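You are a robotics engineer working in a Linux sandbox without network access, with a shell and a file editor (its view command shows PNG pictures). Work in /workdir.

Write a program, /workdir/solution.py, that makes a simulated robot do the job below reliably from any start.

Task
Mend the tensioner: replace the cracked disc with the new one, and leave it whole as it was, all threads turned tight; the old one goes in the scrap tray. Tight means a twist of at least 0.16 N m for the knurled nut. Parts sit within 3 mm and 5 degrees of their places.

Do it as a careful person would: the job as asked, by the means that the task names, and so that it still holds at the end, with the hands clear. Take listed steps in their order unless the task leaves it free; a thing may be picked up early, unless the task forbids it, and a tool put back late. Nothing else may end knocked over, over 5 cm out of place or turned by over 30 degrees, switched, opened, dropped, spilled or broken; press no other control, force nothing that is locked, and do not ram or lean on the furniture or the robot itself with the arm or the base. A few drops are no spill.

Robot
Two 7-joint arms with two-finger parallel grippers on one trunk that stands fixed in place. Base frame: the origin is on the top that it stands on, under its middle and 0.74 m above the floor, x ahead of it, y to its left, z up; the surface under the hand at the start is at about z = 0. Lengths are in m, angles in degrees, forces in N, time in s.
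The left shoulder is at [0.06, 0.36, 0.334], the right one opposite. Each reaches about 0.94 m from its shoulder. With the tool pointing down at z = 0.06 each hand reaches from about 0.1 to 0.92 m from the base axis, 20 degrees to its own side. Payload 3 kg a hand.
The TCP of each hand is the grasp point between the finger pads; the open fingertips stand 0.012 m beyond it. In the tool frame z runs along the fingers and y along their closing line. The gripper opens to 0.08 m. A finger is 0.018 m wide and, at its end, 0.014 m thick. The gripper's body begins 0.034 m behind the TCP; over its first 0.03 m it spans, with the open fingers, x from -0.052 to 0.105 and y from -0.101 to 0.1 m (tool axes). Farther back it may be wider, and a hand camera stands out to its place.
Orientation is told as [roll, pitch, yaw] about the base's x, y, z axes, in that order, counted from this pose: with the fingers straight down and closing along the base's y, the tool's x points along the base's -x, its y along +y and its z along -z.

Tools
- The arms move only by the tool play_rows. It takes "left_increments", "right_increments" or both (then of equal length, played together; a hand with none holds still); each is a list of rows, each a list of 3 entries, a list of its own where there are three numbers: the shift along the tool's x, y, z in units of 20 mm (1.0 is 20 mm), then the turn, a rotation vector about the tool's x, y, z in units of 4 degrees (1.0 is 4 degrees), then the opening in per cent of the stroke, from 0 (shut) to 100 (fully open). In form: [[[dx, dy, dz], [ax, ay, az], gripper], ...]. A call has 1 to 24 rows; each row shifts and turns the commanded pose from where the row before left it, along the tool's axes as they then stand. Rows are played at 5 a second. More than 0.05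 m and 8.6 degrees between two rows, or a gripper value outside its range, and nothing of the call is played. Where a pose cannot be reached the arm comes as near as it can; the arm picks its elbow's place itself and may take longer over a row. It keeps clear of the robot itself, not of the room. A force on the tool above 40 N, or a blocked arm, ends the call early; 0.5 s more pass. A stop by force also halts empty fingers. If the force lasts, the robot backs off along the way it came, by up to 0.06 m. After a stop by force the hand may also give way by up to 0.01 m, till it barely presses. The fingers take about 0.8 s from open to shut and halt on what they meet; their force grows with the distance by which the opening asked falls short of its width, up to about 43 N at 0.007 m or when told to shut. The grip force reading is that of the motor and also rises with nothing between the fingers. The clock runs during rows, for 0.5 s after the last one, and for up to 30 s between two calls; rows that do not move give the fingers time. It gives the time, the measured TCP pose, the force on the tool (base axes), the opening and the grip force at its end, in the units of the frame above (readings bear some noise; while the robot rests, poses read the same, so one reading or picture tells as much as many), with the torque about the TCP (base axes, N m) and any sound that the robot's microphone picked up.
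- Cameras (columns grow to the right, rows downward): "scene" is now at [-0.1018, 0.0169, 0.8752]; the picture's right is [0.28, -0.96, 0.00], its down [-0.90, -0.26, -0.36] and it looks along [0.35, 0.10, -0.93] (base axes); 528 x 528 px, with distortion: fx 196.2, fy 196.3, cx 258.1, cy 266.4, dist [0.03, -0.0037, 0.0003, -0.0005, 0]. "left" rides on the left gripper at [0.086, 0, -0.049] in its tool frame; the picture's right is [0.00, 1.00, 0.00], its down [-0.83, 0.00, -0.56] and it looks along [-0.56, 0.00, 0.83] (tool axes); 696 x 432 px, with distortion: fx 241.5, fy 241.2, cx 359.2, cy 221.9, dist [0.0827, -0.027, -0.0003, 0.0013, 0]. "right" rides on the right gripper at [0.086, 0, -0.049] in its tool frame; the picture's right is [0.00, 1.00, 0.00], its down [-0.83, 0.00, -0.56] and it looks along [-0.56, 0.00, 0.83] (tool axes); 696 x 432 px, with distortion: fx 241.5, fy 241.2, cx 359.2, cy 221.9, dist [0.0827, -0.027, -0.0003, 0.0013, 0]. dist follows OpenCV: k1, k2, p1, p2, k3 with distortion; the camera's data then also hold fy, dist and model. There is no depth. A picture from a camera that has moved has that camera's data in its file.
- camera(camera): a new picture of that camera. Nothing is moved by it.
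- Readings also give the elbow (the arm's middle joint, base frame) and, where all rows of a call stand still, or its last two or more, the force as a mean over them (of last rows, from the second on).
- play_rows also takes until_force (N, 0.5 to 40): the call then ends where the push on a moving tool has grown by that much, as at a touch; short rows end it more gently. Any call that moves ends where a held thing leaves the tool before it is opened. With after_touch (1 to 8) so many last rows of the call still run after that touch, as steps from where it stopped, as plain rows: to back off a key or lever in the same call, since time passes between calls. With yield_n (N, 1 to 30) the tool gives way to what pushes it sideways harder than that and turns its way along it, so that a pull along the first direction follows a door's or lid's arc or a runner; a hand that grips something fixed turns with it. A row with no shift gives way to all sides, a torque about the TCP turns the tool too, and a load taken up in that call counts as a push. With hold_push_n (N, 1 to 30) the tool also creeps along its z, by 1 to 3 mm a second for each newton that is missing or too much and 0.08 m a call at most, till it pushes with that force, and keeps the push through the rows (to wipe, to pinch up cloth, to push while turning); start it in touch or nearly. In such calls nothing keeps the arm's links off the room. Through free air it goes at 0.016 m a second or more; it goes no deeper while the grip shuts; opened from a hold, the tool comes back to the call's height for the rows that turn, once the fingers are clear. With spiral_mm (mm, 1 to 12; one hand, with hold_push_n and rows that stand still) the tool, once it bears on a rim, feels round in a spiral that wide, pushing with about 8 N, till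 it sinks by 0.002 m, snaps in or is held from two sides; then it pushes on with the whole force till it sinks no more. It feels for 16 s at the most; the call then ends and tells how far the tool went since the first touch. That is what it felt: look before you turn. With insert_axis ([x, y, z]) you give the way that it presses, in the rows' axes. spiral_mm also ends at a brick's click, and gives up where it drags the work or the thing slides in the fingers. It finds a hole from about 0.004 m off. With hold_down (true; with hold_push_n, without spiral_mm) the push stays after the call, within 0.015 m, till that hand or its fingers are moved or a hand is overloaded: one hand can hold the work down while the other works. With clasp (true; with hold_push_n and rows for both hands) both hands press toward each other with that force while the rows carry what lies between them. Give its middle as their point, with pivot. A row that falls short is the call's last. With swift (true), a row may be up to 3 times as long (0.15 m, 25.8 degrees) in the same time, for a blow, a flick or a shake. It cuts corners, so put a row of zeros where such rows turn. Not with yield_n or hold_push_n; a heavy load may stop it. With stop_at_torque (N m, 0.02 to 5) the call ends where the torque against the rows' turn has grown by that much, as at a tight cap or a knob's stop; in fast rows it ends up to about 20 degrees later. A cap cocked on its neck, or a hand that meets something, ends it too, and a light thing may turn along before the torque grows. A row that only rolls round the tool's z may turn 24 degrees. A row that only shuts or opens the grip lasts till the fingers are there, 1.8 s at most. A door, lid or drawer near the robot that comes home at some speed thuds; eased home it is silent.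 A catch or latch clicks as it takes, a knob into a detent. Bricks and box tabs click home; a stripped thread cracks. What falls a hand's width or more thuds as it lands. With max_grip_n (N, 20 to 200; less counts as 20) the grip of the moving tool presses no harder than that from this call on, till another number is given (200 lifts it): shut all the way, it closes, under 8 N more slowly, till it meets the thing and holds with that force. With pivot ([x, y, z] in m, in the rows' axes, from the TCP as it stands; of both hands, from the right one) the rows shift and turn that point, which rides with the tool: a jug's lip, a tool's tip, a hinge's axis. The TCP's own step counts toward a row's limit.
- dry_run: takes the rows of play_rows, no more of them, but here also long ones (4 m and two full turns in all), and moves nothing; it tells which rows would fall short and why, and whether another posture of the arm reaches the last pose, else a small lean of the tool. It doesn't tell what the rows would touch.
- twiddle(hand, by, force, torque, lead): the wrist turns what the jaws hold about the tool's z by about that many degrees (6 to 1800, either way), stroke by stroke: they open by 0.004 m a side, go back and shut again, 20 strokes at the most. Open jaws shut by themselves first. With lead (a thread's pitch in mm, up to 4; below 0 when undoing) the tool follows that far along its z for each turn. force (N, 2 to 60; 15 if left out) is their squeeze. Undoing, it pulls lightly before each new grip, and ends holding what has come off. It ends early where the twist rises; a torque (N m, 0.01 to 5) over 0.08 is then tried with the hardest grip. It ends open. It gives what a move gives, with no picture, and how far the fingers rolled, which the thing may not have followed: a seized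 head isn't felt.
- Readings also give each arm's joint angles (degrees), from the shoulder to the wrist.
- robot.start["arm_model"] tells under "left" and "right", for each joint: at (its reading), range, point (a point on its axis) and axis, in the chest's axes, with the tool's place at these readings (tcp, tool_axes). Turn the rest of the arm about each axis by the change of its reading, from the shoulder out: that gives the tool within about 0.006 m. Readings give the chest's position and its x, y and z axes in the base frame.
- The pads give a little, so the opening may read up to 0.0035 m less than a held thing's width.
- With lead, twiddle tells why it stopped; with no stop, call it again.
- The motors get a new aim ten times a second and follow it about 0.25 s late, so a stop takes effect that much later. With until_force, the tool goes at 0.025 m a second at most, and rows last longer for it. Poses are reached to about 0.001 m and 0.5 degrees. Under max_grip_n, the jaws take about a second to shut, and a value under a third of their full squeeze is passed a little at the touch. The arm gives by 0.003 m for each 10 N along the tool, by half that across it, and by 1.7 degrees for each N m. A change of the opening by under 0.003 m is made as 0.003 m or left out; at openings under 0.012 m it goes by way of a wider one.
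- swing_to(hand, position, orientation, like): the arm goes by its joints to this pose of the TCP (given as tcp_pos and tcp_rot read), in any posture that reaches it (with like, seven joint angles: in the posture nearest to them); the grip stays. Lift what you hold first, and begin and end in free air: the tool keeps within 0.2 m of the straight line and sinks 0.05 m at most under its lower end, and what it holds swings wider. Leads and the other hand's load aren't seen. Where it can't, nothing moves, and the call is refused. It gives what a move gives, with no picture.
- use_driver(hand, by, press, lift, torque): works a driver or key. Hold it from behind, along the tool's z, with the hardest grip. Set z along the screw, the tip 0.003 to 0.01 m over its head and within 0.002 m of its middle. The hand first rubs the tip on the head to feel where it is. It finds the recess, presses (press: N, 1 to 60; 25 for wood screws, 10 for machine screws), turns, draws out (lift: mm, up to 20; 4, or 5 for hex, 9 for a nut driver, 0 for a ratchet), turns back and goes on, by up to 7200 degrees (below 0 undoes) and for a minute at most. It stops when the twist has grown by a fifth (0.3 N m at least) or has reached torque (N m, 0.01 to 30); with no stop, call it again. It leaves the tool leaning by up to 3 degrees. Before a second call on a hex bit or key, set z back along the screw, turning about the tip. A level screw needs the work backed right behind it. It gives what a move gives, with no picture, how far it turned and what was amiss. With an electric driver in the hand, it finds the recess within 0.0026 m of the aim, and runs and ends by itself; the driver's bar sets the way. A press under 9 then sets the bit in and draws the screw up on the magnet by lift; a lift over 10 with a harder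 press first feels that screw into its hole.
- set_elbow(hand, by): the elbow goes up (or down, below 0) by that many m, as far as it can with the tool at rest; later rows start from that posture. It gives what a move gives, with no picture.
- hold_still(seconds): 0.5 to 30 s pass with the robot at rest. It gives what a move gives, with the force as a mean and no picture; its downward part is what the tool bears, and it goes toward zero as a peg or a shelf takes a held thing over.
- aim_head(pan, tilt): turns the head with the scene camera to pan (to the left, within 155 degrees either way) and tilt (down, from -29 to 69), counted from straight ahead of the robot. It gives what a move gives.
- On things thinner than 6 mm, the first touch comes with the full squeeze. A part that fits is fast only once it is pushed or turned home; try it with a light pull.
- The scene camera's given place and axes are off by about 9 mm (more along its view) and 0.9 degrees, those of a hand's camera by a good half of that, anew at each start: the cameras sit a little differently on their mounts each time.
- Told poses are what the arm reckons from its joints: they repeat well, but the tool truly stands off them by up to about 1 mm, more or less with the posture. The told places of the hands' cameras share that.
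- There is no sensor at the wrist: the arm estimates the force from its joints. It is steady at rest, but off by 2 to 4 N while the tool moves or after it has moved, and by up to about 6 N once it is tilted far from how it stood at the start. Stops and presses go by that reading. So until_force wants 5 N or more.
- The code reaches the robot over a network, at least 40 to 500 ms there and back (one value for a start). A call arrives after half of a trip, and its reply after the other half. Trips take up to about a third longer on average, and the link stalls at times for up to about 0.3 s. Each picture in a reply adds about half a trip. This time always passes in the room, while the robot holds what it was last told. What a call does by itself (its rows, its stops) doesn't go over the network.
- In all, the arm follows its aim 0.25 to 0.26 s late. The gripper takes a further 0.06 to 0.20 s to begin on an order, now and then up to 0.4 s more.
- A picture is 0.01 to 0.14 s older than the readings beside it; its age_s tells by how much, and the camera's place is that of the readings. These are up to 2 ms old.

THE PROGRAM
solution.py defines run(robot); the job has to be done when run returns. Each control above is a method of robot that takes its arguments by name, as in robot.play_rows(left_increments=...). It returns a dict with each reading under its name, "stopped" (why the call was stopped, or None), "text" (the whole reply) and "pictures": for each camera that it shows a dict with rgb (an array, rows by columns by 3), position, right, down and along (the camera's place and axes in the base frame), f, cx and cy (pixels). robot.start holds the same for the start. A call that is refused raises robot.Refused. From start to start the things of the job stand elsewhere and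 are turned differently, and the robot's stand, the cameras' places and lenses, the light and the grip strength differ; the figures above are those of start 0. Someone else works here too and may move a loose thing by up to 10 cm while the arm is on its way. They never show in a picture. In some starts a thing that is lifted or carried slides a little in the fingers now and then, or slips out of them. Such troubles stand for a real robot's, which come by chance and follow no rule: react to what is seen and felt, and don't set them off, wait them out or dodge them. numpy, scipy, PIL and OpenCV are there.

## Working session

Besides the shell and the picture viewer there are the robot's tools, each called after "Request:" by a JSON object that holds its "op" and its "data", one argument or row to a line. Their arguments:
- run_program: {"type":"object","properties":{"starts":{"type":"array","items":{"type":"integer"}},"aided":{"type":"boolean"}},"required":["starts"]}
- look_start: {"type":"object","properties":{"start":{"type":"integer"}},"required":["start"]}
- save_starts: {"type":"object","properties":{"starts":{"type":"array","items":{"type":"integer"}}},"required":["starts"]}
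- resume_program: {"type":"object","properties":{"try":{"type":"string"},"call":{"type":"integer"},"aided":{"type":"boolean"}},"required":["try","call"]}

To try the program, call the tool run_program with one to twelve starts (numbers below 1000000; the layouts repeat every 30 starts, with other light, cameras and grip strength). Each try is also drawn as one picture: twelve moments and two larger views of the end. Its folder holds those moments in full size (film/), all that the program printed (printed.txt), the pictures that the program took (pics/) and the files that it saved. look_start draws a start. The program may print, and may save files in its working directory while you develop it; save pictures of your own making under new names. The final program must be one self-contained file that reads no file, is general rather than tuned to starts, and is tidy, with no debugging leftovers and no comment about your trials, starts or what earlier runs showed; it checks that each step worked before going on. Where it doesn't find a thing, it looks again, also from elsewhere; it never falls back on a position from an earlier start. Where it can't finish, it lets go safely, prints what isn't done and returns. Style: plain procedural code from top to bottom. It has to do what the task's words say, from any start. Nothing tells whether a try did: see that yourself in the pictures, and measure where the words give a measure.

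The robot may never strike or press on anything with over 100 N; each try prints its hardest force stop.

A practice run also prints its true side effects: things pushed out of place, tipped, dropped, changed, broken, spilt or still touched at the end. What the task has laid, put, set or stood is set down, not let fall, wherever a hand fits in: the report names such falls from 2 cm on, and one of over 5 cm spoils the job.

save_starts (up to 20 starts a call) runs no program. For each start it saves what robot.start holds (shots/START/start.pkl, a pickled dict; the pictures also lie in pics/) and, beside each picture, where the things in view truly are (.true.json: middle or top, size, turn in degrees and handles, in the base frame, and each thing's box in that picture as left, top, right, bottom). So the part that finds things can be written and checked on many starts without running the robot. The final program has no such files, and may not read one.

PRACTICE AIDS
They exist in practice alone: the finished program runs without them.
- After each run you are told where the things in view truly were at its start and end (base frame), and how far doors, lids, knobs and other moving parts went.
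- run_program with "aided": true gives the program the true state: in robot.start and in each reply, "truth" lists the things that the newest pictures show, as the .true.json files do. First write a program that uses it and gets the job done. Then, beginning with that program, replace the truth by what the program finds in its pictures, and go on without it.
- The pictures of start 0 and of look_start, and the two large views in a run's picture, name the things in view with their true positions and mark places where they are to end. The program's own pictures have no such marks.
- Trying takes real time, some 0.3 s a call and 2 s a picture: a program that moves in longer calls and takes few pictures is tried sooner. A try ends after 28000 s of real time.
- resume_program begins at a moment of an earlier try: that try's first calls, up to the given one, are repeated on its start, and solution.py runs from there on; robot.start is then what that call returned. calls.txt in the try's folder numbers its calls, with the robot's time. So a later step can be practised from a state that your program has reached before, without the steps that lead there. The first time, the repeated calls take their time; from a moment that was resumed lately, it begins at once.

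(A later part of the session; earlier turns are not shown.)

Request:
{"op": "run_program", "data": {
  "starts": [30,35]
}}

```text
start 30: the program ran to its end; ended at 471 s after 285 calls; force stops 0; side effects: none; picture: runs/017_start30/film.png
truly, at the start (base frame, m): tensioner base middle [0.3, 0.111, 0.043], turned -74.0 degrees; disc middle [0.394, -0.078, 0.014], turned -79.0 degrees; brass weight middle [0.3, 0.111, 0.064], turned -74.0 degrees; knurled nut middle [0.3, 0.111, 0.081], turned -74.0 degrees; cracked disc middle [0.3, 0.111, 0.05], turned -74.0 degrees; scrap tin top [0.312, 0.303, 0.004], turned -60.0 degrees; tensioner leaflet middle [0.605, 0.013, 0.133], turned -84.0 degrees; tensioner parts board middle [0.353, -0.104, 0.008], turned -71.0 degrees; scrap tray middle [0.312, 0.303, 0.013], turned -60.0 degrees
truly, at the end (base frame, m): tensioner base middle [0.3, 0.111, 0.043], turned -74.0 degrees; seat plate middle [0.3, 0.111, 0.039], turned -73.0 degrees; disc middle [0.3, 0.111, 0.05], turned 172.0 degrees; brass weight middle [0.3, 0.111, 0.064], turned -73.0 degrees; knurled nut middle [0.3, 0.111, 0.081], turned -74.0 degrees; cracked disc middle [0.311, 0.302, 0.01], turned -64.0 degrees; scrap tin top [0.312, 0.303, 0.004], turned -60.0 degrees; scrap tray middle [0.312, 0.303, 0.013], turned -60.0 degrees
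ked; the commanded pose now lies on the row's li"]
  v31 t325 [300.0, 110.0, 124.0] 0
   post weight 0.71 [300.3 110.8] 0.056 bare 0.59 home 0.71
      foot 0.0560
r hover nut clear 1.00 t327/558 [185.2, 45.3, 125.6] [0.2, -0.2, 0.0] w 0.0429 0.1 F [-0.5, -0.6, -0.2] 
  v32 t328 [186.0, 46.0, 126.0] 0
   find nut 47 0.88 [185.   45.6   0. ]
  v33 t333 [185.0, 46.0, 50.0] 0
   near nut 0.74 0.79 [185.   45.4   0. ] [186.2  45.4  -1.3] [ 0.2 -0.7]
r closed on nut t340/576 [184.6, 45.6, 14.7] [0.0, 0.1, 0.1] w 0.0267 32.7 F [-0.2, -0.5, -0.2] 
r hover nut clear 1.00 t342/582 [300.4, 110.5, 124.6] [0.0, 0.0, 0.0] w 0.0267 33.0 F [0.0, -0.9, 0.2] 
  v34 t344 [300.0, 110.0, 125.0] 0
   post nut 0.69 [300.3 111. ] None bare 0.69 home 0.52
   grip nut 0.86 [  1.1  -0.1 -14.9] [-0.2 -1. ]
r above post t348/594 [299.1, 111.5, 105.1] [0.0, 0.0, 0.1] w 0.0267 33.3 F [-1.5, -0.9, 0.9] 
r stop t350/601 [300.5, 111.0, 95.1] [0.0, 0.1, 0.0] w 0.0267 33.1 F [-0.2, -1.2, -0.6] ["stopped in row 6 (right hand): the force on the tool changed by as much as was asked; the commanded pose now lies on the row's lin"]
r pressed nut to 0.0802 t350/601 [300.5, 111.0, 95.1] [0.0, 0.1, 0.0] w 0.0267 33.1 F [-0.2, -1.2, -0.6] ["stopped in row 6 (right hand): the force on the tool changed by as much as was asked; the commanded pose now lies on the row's lin"]
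  v35 t353 [300.0, 111.0, 125.0] 0
   post nut 0.82 [300.7 111. ] 0.0805 bare 0.56 home 0.62
      foot 0.0806
  v36 t355 [300.0, 111.0, 125.0] 0
   post nut 0.81 [300.6 111. ] 0.0805 bare 0.57 home 0.62
      foot 0.0806
r stroke 0 of 9 by -220 t368/642 [300.9, 110.6, 94.7] [0.0, -0.4, -40.4] w 0.0267 20.5 F [-0.4, -4.7, 4.2] 
r stroke 8 of 9 by -220 t419/806 [300.7, 110.8, 88.1] [-0.2, -0.2, -40.0] w 0.0271 24.2 F [-0.5, -1.1, 0.0] 
  v37 t422 [300.0, 111.0, 125.0] -40
   post nut 0.82 [300.4 111. ] 0.0745 bare 0.70 home 0.81
      foot 0.0742
r twiddled t454/886 [300.4, 111.0, 88.1] [0.0, 0.3, 121.7] w 0.0419 0.0 F [-0.4, -1.0, -0.6] ['fingers rolled: 159.0', 'strokes: 4', 'stopped: the twist at the wrist rose to the torque asked for']
  v38 t457 [300.0, 111.0, 125.0] 122
   post nut 0.88 [300.4 111.1] 0.073 bare 0.69 home 0.88
      foot 0.0729
r hover cracked disc clear 0.87 t462/896 [310.6, 302.7, 125.2] [-0.1, 0.1, -10.3] w 0.037 0.1 F [-1.1, -2.3, -0.6] 
  v39 t463 [310.0, 303.0, 125.0] -10
   find cracked disc 16 0.79 [311.  302.8   4. ]
The tensioner is mended, its nut is tight, and the cracked disc lies in the scrap tray.

start 35: the program ran to its end; ended at 734 s after 531 calls; force stops 0; side effects: none; picture: runs/017_start35/film.png
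truly, at the start (base frame, m): tensioner base middle [0.114, 0.105, 0.043], turned -88.0 degrees; disc middle [0.199, -0.142, 0.014], turned 85.0 degrees; brass weight middle [0.114, 0.105, 0.064], turned -88.0 degrees; knurled nut middle [0.114, 0.105, 0.081], turned -88.0 degrees; cracked disc middle [0.114, 0.105, 0.05], turned -88.0 degrees; scrap tin top [0.25, 0.262, 0.004], turned -97.0 degrees; tensioner leaflet middle [0.528, 0.148, 0.133], turned -90.0 degrees; scrap tray middle [0.25, 0.262, 0.013], turned -97.0 degrees; tensioner parts board middle [0.222, -0.141, 0.008], turned -104.0 degrees
truly, at the end (base frame, m): tensioner base middle [0.114, 0.105, 0.043], turned -88.0 degrees; seat plate middle [0.114, 0.104, 0.039], turned -88.0 degrees; disc middle [0.114, 0.104, 0.05], turned 100.0 degrees; brass weight middle [0.114, 0.105, 0.064], turned -88.0 degrees; knurled nut middle [0.114, 0.105, 0.081], turned -124.0 degrees; cracked disc middle [0.248, 0.262, 0.01], turned -28.0 degrees; scrap tin top [0.25, 0.262, 0.004], turned -97.0 degrees
, 100.9] [-0.2, 0.1, 0.0] w 0.0266 48.0 F [1.4, -0.1, 0.6] ["stopped in row 5 (right hand): the force on the tool changed by as much as was asked; the commanded pose now lies on the row's lin"]
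r pressed nut to 0.0861 t608/1052 [113.3, 104.7, 100.9] [-0.2, 0.1, 0.0] w 0.0266 48.0 F [1.4, -0.1, 0.6] ["stopped in row 5 (right hand): the force on the tool changed by as much as was asked; the commanded pose now lies on the row's lin"]
  v60 t610 [113.0, 104.0, 125.0] 0
   post nut 0.78 [114.3 104.2] None bare 0.78 home 0.54
   grip nut 0.88 [  0.9  -0.2 -14.7] [-0.5 -0.7]
r above post t612/1060 [113.1, 104.3, 106.0] [-0.2, 0.1, 0.0] w 0.0266 48.2 F [0.9, -0.4, -1.2] 
r stop t614/1067 [113.9, 104.1, 96.5] [-0.2, 0.1, 0.0] w 0.0266 47.8 F [3.3, 1.2, -2.1] ["stopped in row 7 (right hand): the force on the tool changed by as much as was asked; the commanded pose now lies on the row's lin"]
r pressed nut to 0.0818 t614/1067 [113.9, 104.1, 96.5] [-0.2, 0.1, 0.0] w 0.0266 47.8 F [3.3, 1.2, -2.1] ["stopped in row 7 (right hand): the force on the tool changed by as much as was asked; the commanded pose now lies on the row's lin"]
  v61 t617 [113.0, 105.0, 125.0] 0
   post nut 0.83 [114.1 104.3] 0.0805 bare 0.64 home 0.64
      foot 0.0804
  v62 t618 [113.0, 105.0, 125.0] 0
   post nut 0.85 [114.  104.3] 0.0805 bare 0.65 home 0.65
      foot 0.0804
r stroke 0 of 9 by -218 t632/1093 [114.2, 104.4, 93.9] [0.0, -0.2, 1.6] w 0.0271 38.0 F [-1.0, 1.3, -0.6] 
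r stroke 8 of 9 by -218 t684/1234 [114.5, 104.4, 87.3] [0.1, -0.2, 1.4] w 0.027 37.0 F [-0.5, 0.1, -0.1] 
  v63 t687 [114.0, 105.0, 125.0] 2
   post nut 0.81 [113.8 104.6] 0.0745 bare 0.57 home 0.77
      foot 0.0741
r twiddled t720/1301 [114.4, 104.4, 87.9] [0.1, 0.1, 98.9] w 0.043 0.1 F [-0.3, -0.1, -1.1] ['fingers rolled: 213.0', 'strokes: 4', 'stopped: the twist at the wrist rose to the torque asked for']
  v64 t723 [114.0, 104.0, 124.0] 99
   post nut 0.85 [114.3 104.2] 0.073 bare 0.50 home 0.85
      foot 0.0730
r hover cracked disc clear 0.95 t726/1308 [248.3, 261.6, 124.6] [-0.2, 0.0, 30.1] w 0.037 0.0 F [-1.0, -0.1, -1.9] 
  v65 t727 [248.0, 262.0, 125.0] 30
   find cracked disc 11 0.77 [248.  260.8   4. ]
The tensioner is mended, its nut is tight, and the cracked disc lies in the scrap tray.
r stop t729/1312 [248.5, 261.8, 187.5] [-0.2, 0.0, 30.2] w 0.037 0.1 F [0.7, 1.0, -3.2] ['right hand out of reach, approached as far as the arm can: row 2 (row 2: the arm would meet the other arm; short by 0.013 m and 0.']
```

```bash
cd /workdir && cut -c1-210 runs/017_start35/printed.txt
```

```text
  v01 t12 [281.0, 0.0, 350.0] 0
   slab base 0.86 [0.12  0.096 1.606]
   slab board 0.87 [ 0.226 -0.144  2.915]
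   slab tray 0.68 [0.252 0.25  1.449]
l hover nut clear 1.00 t17/18 [120.4, 96.4, 125.7] [0.0, 0.2, 0.1] w 0.08 0.0 F [-0.6, 0.4, 0.2] 
  v02 t21 [119.0, 96.0, 125.0] 180
  v03 t25 [120.0, 97.0, 126.0] -60
  v04 t28 [120.0, 96.0, 125.0] 60
  v05 t32 [162.0, 63.0, 145.0] -60
   calibrated left [ 3.4  0.2 -6.2] [0.31 0.19 0.24] [114.6 105. ] [0.86, 0.88, 0.85, 0.85]
   slab base 0.87 [0.114 0.104 1.606]
   slab board 0.88 [ 0.222 -0.14   2.897]
   slab tray 0.71 [0.25  0.26  1.449]
  v06 t46 [279.0, -0.0, 350.0] 0
   slab base 0.86 [0.12  0.106 1.606]
   slab board 0.85 [ 0.224 -0.138  2.897]
   slab tray 0.69 [0.254 0.262 1.431]
r hover nut clear 1.00 t51/64 [119.6, 106.0, 125.2] [-0.2, -0.2, 0.0] w 0.08 0.0 F [0.4, 0.7, 0.8] 
  v07 t55 [121.0, 106.0, 125.0] -170
  v08 t58 [120.0, 106.0, 125.0] 70
  v09 t62 [120.0, 106.0, 125.0] -50
  v10 t66 [127.0, 159.0, 145.0] 60
   calibrated right [-1.2 -2.7 -2.8] [ 0.25 -0.2  -0.01] [114.7 104.7] [0.86, 0.87, 0.91, 0.79]
   slab base 0.87 [0.114 0.104 1.606]
   slab board 0.86 [ 0.22  -0.142  2.897]
   slab tray 0.69 [0.248 0.26  1.431]
r hover nut clear 1.00 t74/89 [115.3, 104.2, 124.4] [0.0, 0.2, 0.3] w 0.08 0.1 F [0.5, 0.6, -0.6] 
  v11 t75 [115.0, 104.0, 125.0] 0
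   post nut 0.87 [114.6 104.6] 0.073 bare 0.68 home 0.87
      foot 0.0730
r stroke 0 of 10 by 236 t88/117 [114.8, 104.8, 88.7] [0.1, 0.1, -143.9] w 0.0266 48.9 F [0.2, -1.8, 2.1] 
r stroke 9 of 10 by 236 t146/292 [114.5, 104.9, 95.1] [0.0, -0.1, -143.9] w 0.0267 33.1 F [-0.1, 1.0, -0.8] 
r closed on nut t149/302 [114.5, 104.9, 95.1] [0.0, 0.0, -144.0] w 0.0266 48.0 F [0.0, 1.4, -1.2] 
  v12 t153 [114.0, 105.0, 124.0] -144
   post nut 0.75 [114.8 104.8] None bare 0.75 home 0.57
r hover nut clear 1.00 t160/329 [274.8, 104.5, 124.8] [0.0, 0.0, -0.2] w 0.0266 48.2 F [-0.9, -0.2, -1.7] 
r stop t166/340 [275.4, 104.8, 14.5] [-0.1, 0.1, -0.1] w 0.0266 48.5 F [-0.7, -0.6, 0.3] ["stopped in row 8 (right hand): the force on the tool changed by as much as was asked; the commanded pose now lies on th
r set down nut t166/340 [275.4, 104.8, 14.5] [-0.1, 0.1, -0.1] w 0.0266 48.5 F [-0.7, -0.6, 0.3] ["stopped in row 8 (right hand): the force on the tool changed by as much as was asked; the commanded pose now li
  v13 t169 [275.0, 104.0, 74.0] 0
   find nut 5 0.80 [275.2 104.8   0. ]
r hover weight clear 1.00 t172/348 [113.9, 105.0, 124.8] [-0.1, -0.1, -0.2] w 0.0366 0.0 F [1.0, 0.3, -1.4] 
  v14 t174 [115.0, 105.0, 125.0] 0
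   post weight 0.78 [114.1 104.6] 0.056 bare 0.54 home 0.78
      foot 0.0558
r closed on weight t182/364 [113.9, 104.8, 71.7] [-0.1, 0.1, -0.1] w 0.0334 47.8 F [0.6, 0.2, -0.3] 
  v15 t187 [114.0, 105.0, 124.0] 0
   post weight 0.69 [114.1 104.7] None bare 0.69 home 0.64
r hover weight clear 1.00 t189/375 [275.4, 29.0, 125.0] [-0.1, -0.3, -0.1] w 0.0334 48.2 F [-1.2, 0.5, -3.0] 
r stop t194/382 [275.0, 30.3, 15.6] [0.0, -0.3, -0.1] w 0.0334 48.9 F [-0.3, 0.8, 1.1] ["stopped in row 8 (right hand): the force on the tool changed by as much as was asked; the commanded pose now lies on the 
r set down weight t194/382 [275.0, 30.3, 15.6] [0.0, -0.3, -0.1] w 0.0334 48.9 F [-0.3, 0.8, 1.1] ["stopped in row 8 (right hand): the force on the tool changed by as much as was asked; the commanded pose now l
  v16 t198 [276.0, 30.0, 75.0] 0
   find weight 8 0.87 [275.4  30.2   0. ]
r hover cracked disc clear 1.00 t201/391 [114.0, 104.3, 125.6] [-0.1, 0.2, -29.9] w 0.0435 0.0 F [0.5, -0.3, -1.5] 
  v17 t202 [114.0, 104.0, 126.0] -30
   post cracked disc 0.74 [114.  104.8] 0.045 bare 0.57 home 0.74
      foot 0.0450
r closed on cracked disc t214/410 [114.0, 104.2, 59.3] [-0.1, 0.1, -29.9] w 0.0449 47.6 F [0.5, 0.2, 0.8] 
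  v18 t219 [114.0, 104.0, 125.0] -30
   post cracked disc 0.67 [114.  104.4] None bare 0.67 home 0.51
r hover cracked disc clear 0.95 t222/421 [248.5, 261.0, 125.5] [0.0, 0.2, 29.9] w 0.0449 48.3 F [-1.3, 0.9, -2.1] 
  v19 t224 [249.0, 260.0, 126.0] 30
   slab tray 0.60 [0.248 0.26  1.466]
r set down cracked disc t231/431 [248.2, 260.8, 18.1] [0.0, 0.1, 29.8] w 0.0449 48.7 F [0.7, 2.0, 3.8] 
  v20 t234 [248.0, 260.0, 79.0] 30
   find cracked disc 20 0.88 [248.4 261.    4. ]
  v21 t240 [281.0, -0.0, 349.0] 0
   slab base 0.91 [0.114 0.104 1.606]
   slab board 0.81 [ 0.22  -0.14   2.897]
   slab tray 0.67 [0.248 0.26  1.431]
   find new disc 15 1.00 [ 197.7 -142.     8. ]
l hover new disc clear 1.00 t251/455 [193.4, -140.6, 123.1] [0.2, 0.2, -90.3] w 0.08 0.1 F [-0.9, -0.6, -0.2] 
  v22 t252 [194.0, -141.0, 123.0] -90
   find new disc 4 0.91 [ 200.  -141.5    8. ]
  v23 t257 [198.0, -141.0, 57.0] -90
   near new disc 0.97 0.96 [ 199.9 -141.7    8. ] [ 200.  -142.2    7.4] [ 0.  -0.1]
l closed on new disc t267/475 [200.5, -141.5, 23.0] [0.2, 0.1, -90.3] w 0.0449 47.7 F [-1.2, 0.5, 0.1] 
l hover new disc clear 1.00 t273/484 [114.2, 102.9, 125.4] [0.2, 0.1, 30.1] w 0.0449 47.8 F [-0.8, -1.3, -0.6] 
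  v24 t274 [114.0, 103.0, 125.0] 30
   post new disc 0.65 [112.7 103.5] None bare 0.65 home 0.48
   grip new disc 0.91 [  0.4   0.4 -14.8] [0.3 0.4]
l above post t276/490 [112.2, 103.3, 106.0] [0.3, 0.0, 29.9] w 0.0449 48.3 F [-0.6, 0.8, -0.4] 
l stop t279/497 [112.6, 103.5, 87.6] [0.3, 0.0, 29.9] w 0.0449 47.9 F [-0.7, 0.5, 0.8] ["stopped in row 12 (left hand): the force on the tool changed by as much as was asked; the commanded pose now lies on the 
l pressed new disc to 0.0728 t279/497 [112.6, 103.5, 87.6] [0.3, 0.0, 29.9] w 0.0449 47.9 F [-0.7, 0.5, 0.8] ["stopped in row 12 (left hand): the force on the tool changed by as much as was asked; the commanded
  v25 t282 [112.0, 103.0, 125.0] 30
   post new disc 0.53 [112.7 103.6] None bare 0.53 home 0.45
   grip new disc 0.86 [  0.3   0.2 -14.7] [-0.3  0.3]
l above post t284/507 [112.1, 103.4, 105.9] [-0.2, 0.2, 29.9] w 0.0449 47.4 F [-0.3, 0.7, 0.3] 
l stop t287/513 [112.8, 103.6, 87.7] [-0.2, 0.2, 29.9] w 0.0449 48.0 F [-0.4, 0.3, 0.5] ["stopped in row 12 (left hand): the force on the tool changed by as much as was asked; the commanded pose now lies on the
l pressed new disc to 0.0730 t287/513 [112.8, 103.6, 87.7] [-0.2, 0.2, 29.9] w 0.0449 48.0 F [-0.4, 0.3, 0.5] ["stopped in row 12 (left hand): the force on the tool changed by as much as was asked; the commande
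  v26 t290 [112.0, 104.0, 125.0] 30
   post new disc 0.55 [112.5 103.7] None bare 0.55 home 0.47
   grip new disc 0.87 [  0.4   0.3 -14.8] [0.1 0.1]
l above post t295/530 [112.2, 104.0, 106.4] [0.2, 0.1, 30.0] w 0.0449 48.0 F [-0.6, 0.0, -1.4] 
l stop t298/537 [112.7, 103.6, 87.5] [0.2, 0.1, 30.0] w 0.0449 47.6 F [-0.7, 0.7, 0.5] ["stopped in row 12 (left hand): the force on the tool changed by as much as was asked; the commanded pose now lies on the 
l pressed new disc to 0.0727 t298/537 [112.7, 103.6, 87.5] [0.2, 0.1, 30.0] w 0.0449 47.6 F [-0.7, 0.7, 0.5] ["stopped in row 12 (left hand): the force on the tool changed by as much as was asked; the commanded
  v27 t301 [112.0, 104.0, 125.0] 30
   post new disc 0.52 [112.4 103.5] None bare 0.52 home 0.45
   grip new disc 0.84 [  0.7   0.5 -14.9] [ 0.3 -0.3]
l above post t305/550 [111.6, 103.1, 105.6] [0.0, 0.1, 30.0] w 0.0449 47.5 F [-0.5, 0.1, -0.8] 
l stop t307/553 [111.8, 103.5, 101.6] [0.0, 0.0, 30.0] w 0.0447 48.1 F [-0.3, 1.0, 0.4] ["stopped in row 4 (left hand): the force on the tool changed by as much as was asked; the commanded pose now lies on the 
l pressed new disc to 0.0867 t307/553 [111.8, 103.5, 101.6] [0.0, 0.0, 30.0] w 0.0447 48.1 F [-0.3, 1.0, 0.4] ["stopped in row 4 (left hand): the force on the tool changed by as much as was asked; the commanded
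l hover new disc clear -0.27 t315/568 [350.4, 104.9, 125.8] [0.3, -0.2, -99.9] w 0.0447 47.2 F [-1.4, 0.2, -0.4] 
l stop t320/578 [350.6, 104.8, 14.9] [0.3, -0.1, -99.8] w 0.0447 47.6 F [0.2, 0.3, 0.8] ["stopped in row 8 (left hand): the force on the tool changed by as much as was asked; the commanded pose now lies on the 
l set down new disc t320/578 [350.6, 104.8, 14.9] [0.3, -0.1, -99.8] w 0.0447 47.6 F [0.2, 0.3, 0.8] ["stopped in row 8 (left hand): the force on the tool changed by as much as was asked; the commanded pose now
  v28 t324 [351.0, 105.0, 74.0] -100
   find new disc 11 0.97 [350.5 104.4   0. ]
r hover new disc clear 1.00 t335/596 [350.0, 104.2, 127.6] [0.1, 0.1, 0.1] w 0.0549 0.1 F [0.9, 1.3, -0.1] 
  v29 t336 [350.0, 104.0, 128.0] 0
   find new disc 11 0.95 [350.1 104.1   0. ]
  v30 t341 [349.0, 104.0, 51.0] 0
   near new disc 0.89 0.92 [350.3 104.    0. ] [351.  104.   -0.9] [-0.1  0.8]
r closed on new disc t348/613 [350.7, 104.0, 14.7] [0.1, 0.1, 0.1] w 0.0437 47.2 F [0.4, 0.7, -0.5] 
r hover new disc clear 1.00 t352/621 [112.0, 103.1, 125.9] [0.0, -0.1, 30.0] w 0.0437 47.7 F [0.9, 0.4, -1.7] 
  v31 t353 [112.0, 103.0, 126.0] 30
   post new disc 0.60 [112.7 103.6] None bare 0.60 home 0.50
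   grip new disc 0.89 [  0.7   0.3 -15.6] [-0.3  0.1]
r above post t358/636 [112.6, 102.7, 106.6] [0.0, -0.1, 29.8] w 0.0437 47.5 F [-0.2, -0.6, -0.6] 
r stop t360/638 [112.7, 103.0, 101.7] [0.0, -0.1, 29.8] w 0.0437 47.9 F [0.0, -0.2, 0.6] ["stopped in row 5 (right hand): the force on the tool changed by as much as was asked; the commanded pose now lies on th
r pressed new disc to 0.0861 t360/638 [112.7, 103.0, 101.7] [0.0, -0.1, 29.8] w 0.0437 47.9 F [0.0, -0.2, 0.6] ["stopped in row 5 (right hand): the force on the tool changed by as much as was asked; the command
  v32 t363 [112.0, 103.0, 125.0] 30
   post new disc 0.58 [112.6 103. ] None bare 0.58 home 0.48
   grip new disc 0.89 [  0.8   0.3 -15.5] [-0.1  0. ]
r above post t364/648 [111.4, 102.7, 106.4] [0.0, 0.0, 29.8] w 0.0437 47.5 F [0.4, 0.8, -0.1] 
r stop t366/651 [111.8, 102.9, 101.5] [0.0, -0.1, 29.8] w 0.0437 47.8 F [-0.6, 0.2, 0.4] ["stopped in row 5 (right hand): the force on the tool changed by as much as was asked; the commanded pose now lies on th
r pressed new disc to 0.0860 t366/651 [111.8, 102.9, 101.5] [0.0, -0.1, 29.8] w 0.0437 47.8 F [-0.6, 0.2, 0.4] ["stopped in row 5 (right hand): the force on the tool changed by as much as was asked; the command
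  v33 t369 [111.0, 102.0, 124.0] 30
   post new disc 0.51 [112.3 103.3] None bare 0.51 home 0.42
   grip new disc 0.88 [  0.8   0.4 -15.6] [-0.  -0.1]
r above post t373/667 [111.7, 102.7, 106.9] [0.0, 0.0, 29.8] w 0.0437 47.7 F [0.0, -0.1, -1.4] 
r stop t375/670 [111.8, 102.9, 101.6] [0.0, -0.1, 29.8] w 0.0437 48.0 F [0.0, 0.4, 0.3] ["stopped in row 5 (right hand): the force on the tool changed by as much as was asked; the commanded pose now lies on the
r pressed new disc to 0.0860 t375/670 [111.8, 102.9, 101.6] [0.0, -0.1, 29.8] w 0.0437 48.0 F [0.0, 0.4, 0.3] ["stopped in row 5 (right hand): the force on the tool changed by as much as was asked; the commande
  v34 t378 [111.0, 103.0, 125.0] 30
   post new disc 0.56 [112.3 103.2] None bare 0.56 home 0.42
   grip new disc 0.88 [  0.6   0.2 -15.5] [-0.3  0.3]
r above post t380/681 [111.5, 103.0, 106.3] [-0.1, 0.5, 29.9] w 0.0437 47.9 F [-0.1, 0.3, -0.5] 
r stop t381/684 [112.5, 102.9, 101.7] [-0.1, 0.4, 29.8] w 0.0437 47.9 F [0.5, 0.6, 0.1] ["stopped in row 5 (right hand): the force on the tool changed by as much as was asked; the commanded pose now lies on the
r pressed new disc to 0.0862 t381/684 [112.5, 102.9, 101.7] [-0.1, 0.4, 29.8] w 0.0437 47.9 F [0.5, 0.6, 0.1] ["stopped in row 5 (right hand): the force on the tool changed by as much as was asked; the commande
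r hover new disc clear 1.00 t385/692 [349.8, 105.4, 124.5] [0.5, 0.0, 0.2] w 0.0437 47.8 F [0.1, 0.5, -1.8] 
r stop t390/701 [349.4, 106.5, 14.9] [0.4, 0.0, 0.3] w 0.0437 47.5 F [0.3, 1.1, 0.7] ["stopped in row 7 (right hand): the force on the tool changed by as much as was asked; the commanded pose now lies on the ro
r set down new disc t390/701 [349.4, 106.5, 14.9] [0.4, 0.0, 0.3] w 0.0437 47.5 F [0.3, 1.1, 0.7] ["stopped in row 7 (right hand): the force on the tool changed by as much as was asked; the commanded pose now l
  v35 t393 [349.0, 106.0, 74.0] 0
   find new disc 7 0.97 [349.1 106.4   0. ]
r hover new disc clear 1.00 t396/708 [349.3, 106.5, 124.6] [-0.1, -0.1, -0.2] w 0.0548 0.0 F [0.4, 0.7, -2.5] 
  v36 t397 [349.0, 106.0, 125.0] 0
   find new disc 10 0.94 [348.7 106.7   0. ]
  v37 t402 [348.0, 107.0, 50.0] 0
   near new disc 0.89 0.92 [349.  106.6   0. ] [350.  106.6  -1.1] [0.  0.5]
r closed on new disc t409/723 [349.0, 106.4, 14.6] [-0.1, -0.1, -0.2] w 0.0437 47.4 F [0.4, 0.8, 0.4] 
r hover new disc clear 1.00 t413/732 [111.9, 102.9, 125.0] [-0.1, 0.0, 30.2] w 0.0437 48.3 F [-0.1, 1.5, -1.2] 
  v38 t414 [112.0, 103.0, 125.0] 30
   post new disc 0.69 [112.7 103.5] None bare 0.69 home 0.54
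   grip new disc 0.88 [  1.    0.5 -15.5] [-0.1  0.3]
r above post t419/745 [111.3, 102.8, 106.0] [-0.1, 0.0, 30.1] w 0.0437 47.9 F [1.5, -0.4, -0.9] 
r stop t420/749 [111.0, 103.1, 101.6] [-0.1, 0.0, 30.1] w 0.0437 47.6 F [0.9, 0.9, 0.5] ["stopped in row 5 (right hand): the force on the tool changed by as much as was asked; the commanded pose now lies on the
r pressed new disc to 0.0861 t420/749 [111.0, 103.1, 101.6] [-0.1, 0.0, 30.1] w 0.0437 47.6 F [0.9, 0.9, 0.5] ["stopped in row 5 (right hand): the force on the tool changed by as much as was asked; the commande
  v39 t423 [112.0, 103.0, 125.0] 30
   post new disc 0.58 [112.5 102.7] None bare 0.58 home 0.50
   grip new disc 0.92 [  1.2   0.6 -15.5] [-0.2  0. ]
r above post t428/766 [110.7, 102.5, 105.8] [-0.1, 0.0, 30.1] w 0.0437 47.9 F [1.0, 0.1, -0.5] 
r stop t430/770 [111.0, 102.7, 101.3] [-0.1, 0.0, 30.1] w 0.0437 47.3 F [-0.6, 1.5, 0.7] ["stopped in row 5 (right hand): the force on the tool changed by as much as was asked; the commanded pose now lies on th
r pressed new disc to 0.0858 t430/770 [111.0, 102.7, 101.3] [-0.1, 0.0, 30.1] w 0.0437 47.3 F [-0.6, 1.5, 0.7] ["stopped in row 5 (right hand): the force on the tool changed by as much as was asked; the command
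  v40 t433 [112.0, 102.0, 125.0] 30
   post new disc 0.58 [112.9 103.1] None bare 0.58 home 0.48
   grip new disc 0.91 [  1.2   0.6 -15.5] [-0.  -0.1]
r above post t438/787 [111.6, 102.5, 106.3] [-0.1, 0.0, 30.1] w 0.0437 46.9 F [0.5, 1.6, -0.9] 
r stop t440/791 [112.5, 103.7, 100.8] [-0.1, 0.0, 30.1] w 0.0437 47.3 F [0.8, 0.6, -0.3] ["stopped in row 6 (right hand): the force on the tool changed by as much as was asked; the commanded pose now lies on th
r pressed new disc to 0.0853 t440/791 [112.5, 103.7, 100.8] [-0.1, 0.0, 30.1] w 0.0437 47.3 F [0.8, 0.6, -0.3] ["stopped in row 6 (right hand): the force on the tool changed by as much as was asked; the command
  v41 t442 [112.0, 103.0, 125.0] 30
   post new disc 0.61 [112.7 103.4] None bare 0.61 home 0.53
   grip new disc 0.93 [  0.9   0.6 -15.4] [0.1 0.5]
r above post t448/807 [112.1, 103.5, 106.1] [0.3, 0.3, 30.2] w 0.0437 47.3 F [-0.2, -0.1, -1.4] 
r stop t449/810 [111.6, 103.4, 101.4] [0.3, 0.3, 30.2] w 0.0437 47.7 F [-0.3, -0.3, -0.6] ["stopped in row 5 (right hand): the force on the tool changed by as much as was asked; the commanded pose now lies on t
r pressed new disc to 0.0860 t449/810 [111.6, 103.4, 101.4] [0.3, 0.3, 30.2] w 0.0437 47.7 F [-0.3, -0.3, -0.6] ["stopped in row 5 (right hand): the force on the tool changed by as much as was asked; the comman
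r hover new disc clear 1.00 t454/818 [349.3, 105.2, 126.1] [-0.2, 0.0, -0.1] w 0.0437 47.3 F [0.7, 0.0, -1.4] 
r stop t460/830 [350.4, 104.3, 14.6] [0.2, -0.3, -0.1] w 0.0437 47.4 F [-0.7, 0.7, -0.7] ["stopped in row 8 (right hand): the force on the tool changed by as much as was asked; the commanded pose now lies on th
r set down new disc t460/830 [350.4, 104.3, 14.6] [0.2, -0.3, -0.1] w 0.0437 47.4 F [-0.7, 0.7, -0.7] ["stopped in row 8 (right hand): the force on the tool changed by as much as was asked; the commanded pose n
  v42 t463 [351.0, 105.0, 74.0] 0
   find new disc 5 0.91 [350.4 104.5   0. ]
r hover new disc clear 1.00 t466/836 [351.0, 104.4, 125.0] [-0.4, 0.2, -0.1] w 0.0548 0.0 F [-0.1, 1.1, -0.6] 
  v43 t467 [351.0, 105.0, 125.0] 0
   find new disc 10 0.95 [350.3 104.4   0. ]
  v44 t472 [350.0, 105.0, 49.0] 0
   near new disc 0.91 0.97 [350.6 104.3   0. ] [351.4 104.3  -1. ] [-0.   0.7]
r closed on new disc t482/852 [350.5, 104.4, 15.1] [-0.4, 0.1, -0.1] w 0.0437 47.2 F [-0.3, -1.7, -1.1] 
r hover new disc clear 1.00 t486/859 [112.8, 102.5, 124.9] [0.1, 0.1, 30.2] w 0.0437 47.3 F [0.2, 0.8, -1.5] 
  v45 t487 [114.0, 103.0, 125.0] 30
   post new disc 0.66 [112.8 103.3] None bare 0.66 home 0.50
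   grip new disc 0.91 [  1.    0.6 -15.8] [0.1 0.5]
r above post t492/870 [111.4, 102.9, 107.5] [0.1, 0.1, 30.2] w 0.0437 48.0 F [0.9, 0.5, -1.7] 
r stop t494/873 [111.6, 102.9, 101.8] [0.1, 0.1, 30.2] w 0.0437 47.2 F [0.5, 0.4, -1.2] ["stopped in row 5 (right hand): the force on the tool changed by as much as was asked; the commanded pose now lies on the
r pressed new disc to 0.0860 t494/873 [111.6, 102.9, 101.8] [0.1, 0.1, 30.2] w 0.0437 47.2 F [0.5, 0.4, -1.2] ["stopped in row 5 (right hand): the force on the tool changed by as much as was asked; the commande
  v46 t496 [112.0, 102.0, 125.0] 30
   post new disc 0.55 [112.7 103.2] None bare 0.55 home 0.51
   grip new disc 0.91 [  1.2   0.6 -15.7] [ 0.3 -0.2]
r above post t502/886 [111.6, 103.1, 106.4] [0.0, -0.3, 30.2] w 0.0437 47.2 F [-1.2, -1.4, -2.1] 
r stop t503/889 [111.2, 103.3, 101.9] [0.0, -0.3, 30.2] w 0.0437 47.5 F [-0.7, 0.5, -0.4] ["stopped in row 5 (right hand): the force on the tool changed by as much as was asked; the commanded pose now lies on t
r pressed new disc to 0.0862 t503/889 [111.2, 103.3, 101.9] [0.0, -0.3, 30.2] w 0.0437 47.5 F [-0.7, 0.5, -0.4] ["stopped in row 5 (right hand): the force on the tool changed by as much as was asked; the comman
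  v47 t506 [111.0, 102.0, 125.0] 30
   post new disc 0.55 [112.7 102.9] None bare 0.55 home 0.45
   grip new disc 0.90 [  1.    0.6 -15.7] [0.2 0.3]
r above post t511/902 [111.5, 102.4, 106.8] [0.2, 0.1, 30.2] w 0.0437 47.9 F [0.8, 0.6, -1.7] 
r stop t512/905 [111.7, 102.5, 101.9] [0.2, 0.1, 30.2] w 0.0437 47.6 F [0.8, 0.9, 0.8] ["stopped in row 5 (right hand): the force on the tool changed by as much as was asked; the commanded pose now lies on the 
r pressed new disc to 0.0862 t512/905 [111.7, 102.5, 101.9] [0.2, 0.1, 30.2] w 0.0437 47.6 F [0.8, 0.9, 0.8] ["stopped in row 5 (right hand): the force on the tool changed by as much as was asked; the commanded
  v48 t515 [112.0, 102.0, 125.0] 30
   post new disc 0.57 [112.8 103.2] None bare 0.57 home 0.43
   grip new disc 0.92 [  1.1   0.6 -15.7] [0.2 0.2]
r above post t520/920 [111.6, 103.0, 106.4] [0.2, 0.1, 30.2] w 0.0437 47.5 F [0.6, 1.1, -0.2] 
r stop t523/926 [112.8, 103.6, 87.6] [0.2, 0.1, 30.2] w 0.0437 47.1 F [2.0, 0.5, 0.6] ["stopped in row 12 (right hand): the force on the tool changed by as much as was asked; the commanded pose now lies on the 
r pressed new disc to 0.0719 t523/926 [112.8, 103.6, 87.6] [0.2, 0.1, 30.2] w 0.0437 47.1 F [2.0, 0.5, 0.6] ["stopped in row 12 (right hand): the force on the tool changed by as much as was asked; the commanded
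  v49 t526 [112.0, 103.0, 125.0] 30
   post new disc 0.75 [113.9 103.9] 0.045 bare 0.47 home 0.75
      foot 0.0450
r hover weight clear 1.00 t529/932 [275.2, 29.3, 125.7] [-0.1, -0.1, 0.0] w 0.0548 0.0 F [-0.2, 0.7, 0.0] 
  v50 t530 [275.0, 29.0, 126.0] 0
   find weight 10 0.90 [275.3  30.4   0. ]
  v51 t534 [275.0, 30.0, 51.0] 0
   near weight 0.93 0.93 [276.1  30.3   0. ] [276.5  30.2  -0.5] [-0.2  0.8]
r closed on weight t540/947 [276.2, 30.6, 16.2] [-0.2, -0.1, 0.0] w 0.0334 47.8 F [1.0, 0.2, -0.1] 
r hover weight clear 1.00 t544/953 [113.1, 103.9, 124.5] [-0.2, -0.2, -0.1] w 0.0334 48.2 F [1.1, 0.0, -2.4] 
  v52 t545 [113.0, 104.0, 125.0] 0
   post weight 0.71 [113.5 104.2] None bare 0.71 home 0.56
   grip weight 0.88 [  0.4   0.  -16.5] [0.5 0.4]
r above post t550/960 [113.5, 103.7, 107.2] [-0.1, -0.1, 0.0] w 0.0334 48.4 F [0.3, 0.2, -2.2] 
r stop t553/965 [112.9, 103.9, 89.0] [-0.1, -0.1, 0.0] w 0.0334 48.3 F [0.0, 0.5, -0.2] ["stopped in row 12 (right hand): the force on the tool changed by as much as was asked; the commanded pose now lies on th
r pressed weight to 0.0725 t553/965 [112.9, 103.9, 89.0] [-0.1, -0.1, 0.0] w 0.0334 48.3 F [0.0, 0.5, -0.2] ["stopped in row 12 (right hand): the force on the tool changed by as much as was asked; the commanded
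  v53 t556 [113.0, 104.0, 125.0] 0
   post weight 0.71 [113.5 104.2] None bare 0.71 home 0.56
   grip weight 0.87 [  0.5  -0.  -16.5] [0.3 0.1]
r above post t557/973 [113.1, 104.2, 107.3] [0.2, 0.0, 0.0] w 0.0334 48.0 F [1.2, -0.1, -1.1] 
r stop t560/979 [113.0, 105.0, 88.8] [0.2, 0.0, 0.0] w 0.0334 48.2 F [0.0, 0.3, -0.4] ["stopped in row 12 (right hand): the force on the tool changed by as much as was asked; the commanded pose now lies on the 
r pressed weight to 0.0723 t560/979 [113.0, 105.0, 88.8] [0.2, 0.0, 0.0] w 0.0334 48.2 F [0.0, 0.3, -0.4] ["stopped in row 12 (right hand): the force on the tool changed by as much as was asked; the commanded p
  v54 t563 [113.0, 105.0, 125.0] 0
   post weight 0.68 [113.4 104. ] None bare 0.68 home 0.52
   grip weight 0.87 [  0.5   0.  -16.5] [ 0.4 -0.1]
r above post t566/988 [113.2, 103.7, 107.6] [0.2, 0.0, 0.0] w 0.0334 48.3 F [-0.1, 0.8, -2.5] 
r stop t569/992 [113.1, 104.0, 88.7] [0.2, 0.0, 0.0] w 0.0334 48.0 F [-0.2, 0.2, 0.7] ["stopped in row 12 (right hand): the force on the tool changed by as much as was asked; the commanded pose now lies on the 
r pressed weight to 0.0722 t569/992 [113.1, 104.0, 88.7] [0.2, 0.0, 0.0] w 0.0334 48.0 F [-0.2, 0.2, 0.7] ["stopped in row 12 (right hand): the force on the tool changed by as much as was asked; the commanded p
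  v55 t572 [113.0, 104.0, 125.0] 0
   post weight 0.71 [113.4 104.2] None bare 0.71 home 0.57
   grip weight 0.87 [  0.6  -0.1 -16.5] [-0.1 -0.4]
r above post t573/1000 [112.5, 104.4, 107.5] [-0.2, -0.1, 0.0] w 0.0334 48.5 F [1.3, -0.3, -0.4] 
r stop t576/1006 [112.8, 104.5, 88.8] [-0.2, -0.1, 0.0] w 0.0334 48.4 F [0.7, -0.5, 0.7] ["stopped in row 12 (right hand): the force on the tool changed by as much as was asked; the commanded pose now lies on t
r pressed weight to 0.0723 t576/1006 [112.8, 104.5, 88.8] [-0.2, -0.1, 0.0] w 0.0334 48.4 F [0.7, -0.5, 0.7] ["stopped in row 12 (right hand): the force on the tool changed by as much as was asked; the commande
  v56 t579 [113.0, 104.0, 125.0] 0
   post weight 0.77 [113.9 104.3] 0.0575 bare 0.66 home 0.77
      foot 0.0565
r hover nut clear 1.00 t582/1013 [274.4, 104.6, 124.4] [0.2, 0.1, 0.1] w 0.0433 0.1 F [-0.4, 1.2, -2.3] 
  v57 t583 [274.0, 104.0, 124.0] 0
   find nut 12 0.93 [274.6 104.9   0. ]
  v58 t588 [274.0, 105.0, 49.0] 0
   near nut 0.78 0.79 [275.2 104.6   0. ] [275.8 104.5  -0.8] [-0.5  0.5]
r closed on nut t598/1031 [275.4, 104.8, 14.0] [0.2, 0.2, 0.1] w 0.0266 48.0 F [0.0, 0.9, -0.9] 
r hover nut clear 1.00 t602/1038 [113.6, 104.7, 125.0] [-0.2, 0.2, 0.0] w 0.0266 48.0 F [0.4, 0.7, -1.9] 
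  v59 t603 [114.0, 105.0, 125.0] 0
   post nut 0.78 [114.3 104.3] None bare 0.78 home 0.54
   grip nut 0.88 [  1.   -0.2 -14.8] [-0.4 -0.6]
r above post t606/1047 [113.2, 104.6, 105.8] [-0.2, 0.1, 0.0] w 0.0266 48.8 F [0.7, 0.0, -0.4] 
r stop t608/1052 [113.3, 104.7, 100.9] [-0.2, 0.1, 0.0] w 0.0266 48.0 F [1.4, -0.1, 0.6] ["stopped in row 5 (right hand): the force on the tool changed by as much as was asked; the commanded pose now lies on th
r pressed nut to 0.0861 t608/1052 [113.3, 104.7, 100.9] [-0.2, 0.1, 0.0] w 0.0266 48.0 F [1.4, -0.1, 0.6] ["stopped in row 5 (right hand): the force on the tool changed by as much as was asked; the commanded po
  v60 t610 [113.0, 104.0, 125.0] 0
   post nut 0.78 [114.3 104.2] None bare 0.78 home 0.54
   grip nut 0.88 [  0.9  -0.2 -14.7] [-0.5 -0.7]
r above post t612/1060 [113.1, 104.3, 106.0] [-0.2, 0.1, 0.0] w 0.0266 48.2 F [0.9, -0.4, -1.2] 
r stop t614/1067 [113.9, 104.1, 96.5] [-0.2, 0.1, 0.0] w 0.0266 47.8 F [3.3, 1.2, -2.1] ["stopped in row 7 (right hand): the force on the tool changed by as much as was asked; the commanded pose now lies on the
r pressed nut to 0.0818 t614/1067 [113.9, 104.1, 96.5] [-0.2, 0.1, 0.0] w 0.0266 47.8 F [3.3, 1.2, -2.1] ["stopped in row 7 (right hand): the force on the tool changed by as much as was asked; the commanded pos
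  v61 t617 [113.0, 105.0, 125.0] 0
   post nut 0.83 [114.1 104.3] 0.0805 bare 0.64 home 0.64
      foot 0.0804
  v62 t618 [113.0, 105.0, 125.0] 0
   post nut 0.85 [114.  104.3] 0.0805 bare 0.65 home 0.65
      foot 0.0804
r stroke 0 of 9 by -218 t632/1093 [114.2, 104.4, 93.9] [0.0, -0.2, 1.6] w 0.0271 38.0 F [-1.0, 1.3, -0.6] 
r stroke 8 of 9 by -218 t684/1234 [114.5, 104.4, 87.3] [0.1, -0.2, 1.4] w 0.027 37.0 F [-0.5, 0.1, -0.1] 
  v63 t687 [114.0, 105.0, 125.0] 2
   post nut 0.81 [113.8 104.6] 0.0745 bare 0.57 home 0.77
      foot 0.0741
r twiddled t720/1301 [114.4, 104.4, 87.9] [0.1, 0.1, 98.9] w 0.043 0.1 F [-0.3, -0.1, -1.1] ['fingers rolled: 213.0', 'strokes: 4', 'stopped: the twist at the wrist rose to the torque asked for']
  v64 t723 [114.0, 104.0, 124.0] 99
   post nut 0.85 [114.3 104.2] 0.073 bare 0.50 home 0.85
      foot 0.0730
r hover cracked disc clear 0.95 t726/1308 [248.3, 261.6, 124.6] [-0.2, 0.0, 30.1] w 0.037 0.0 F [-1.0, -0.1, -1.9] 
  v65 t727 [248.0, 262.0, 125.0] 30
   find cracked disc 11 0.77 [248.  260.8   4. ]
The tensioner is mended, its nut is tight, and the cracked disc lies in the scrap tray.
r stop t729/1312 [248.5, 261.8, 187.5] [-0.2, 0.0, 30.2] w 0.037 0.1 F [0.7, 1.0, -3.2] ['right hand out of reach, approached as far as the arm can: row 2 (row 2: the arm would meet the other arm; short by 0.01
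```

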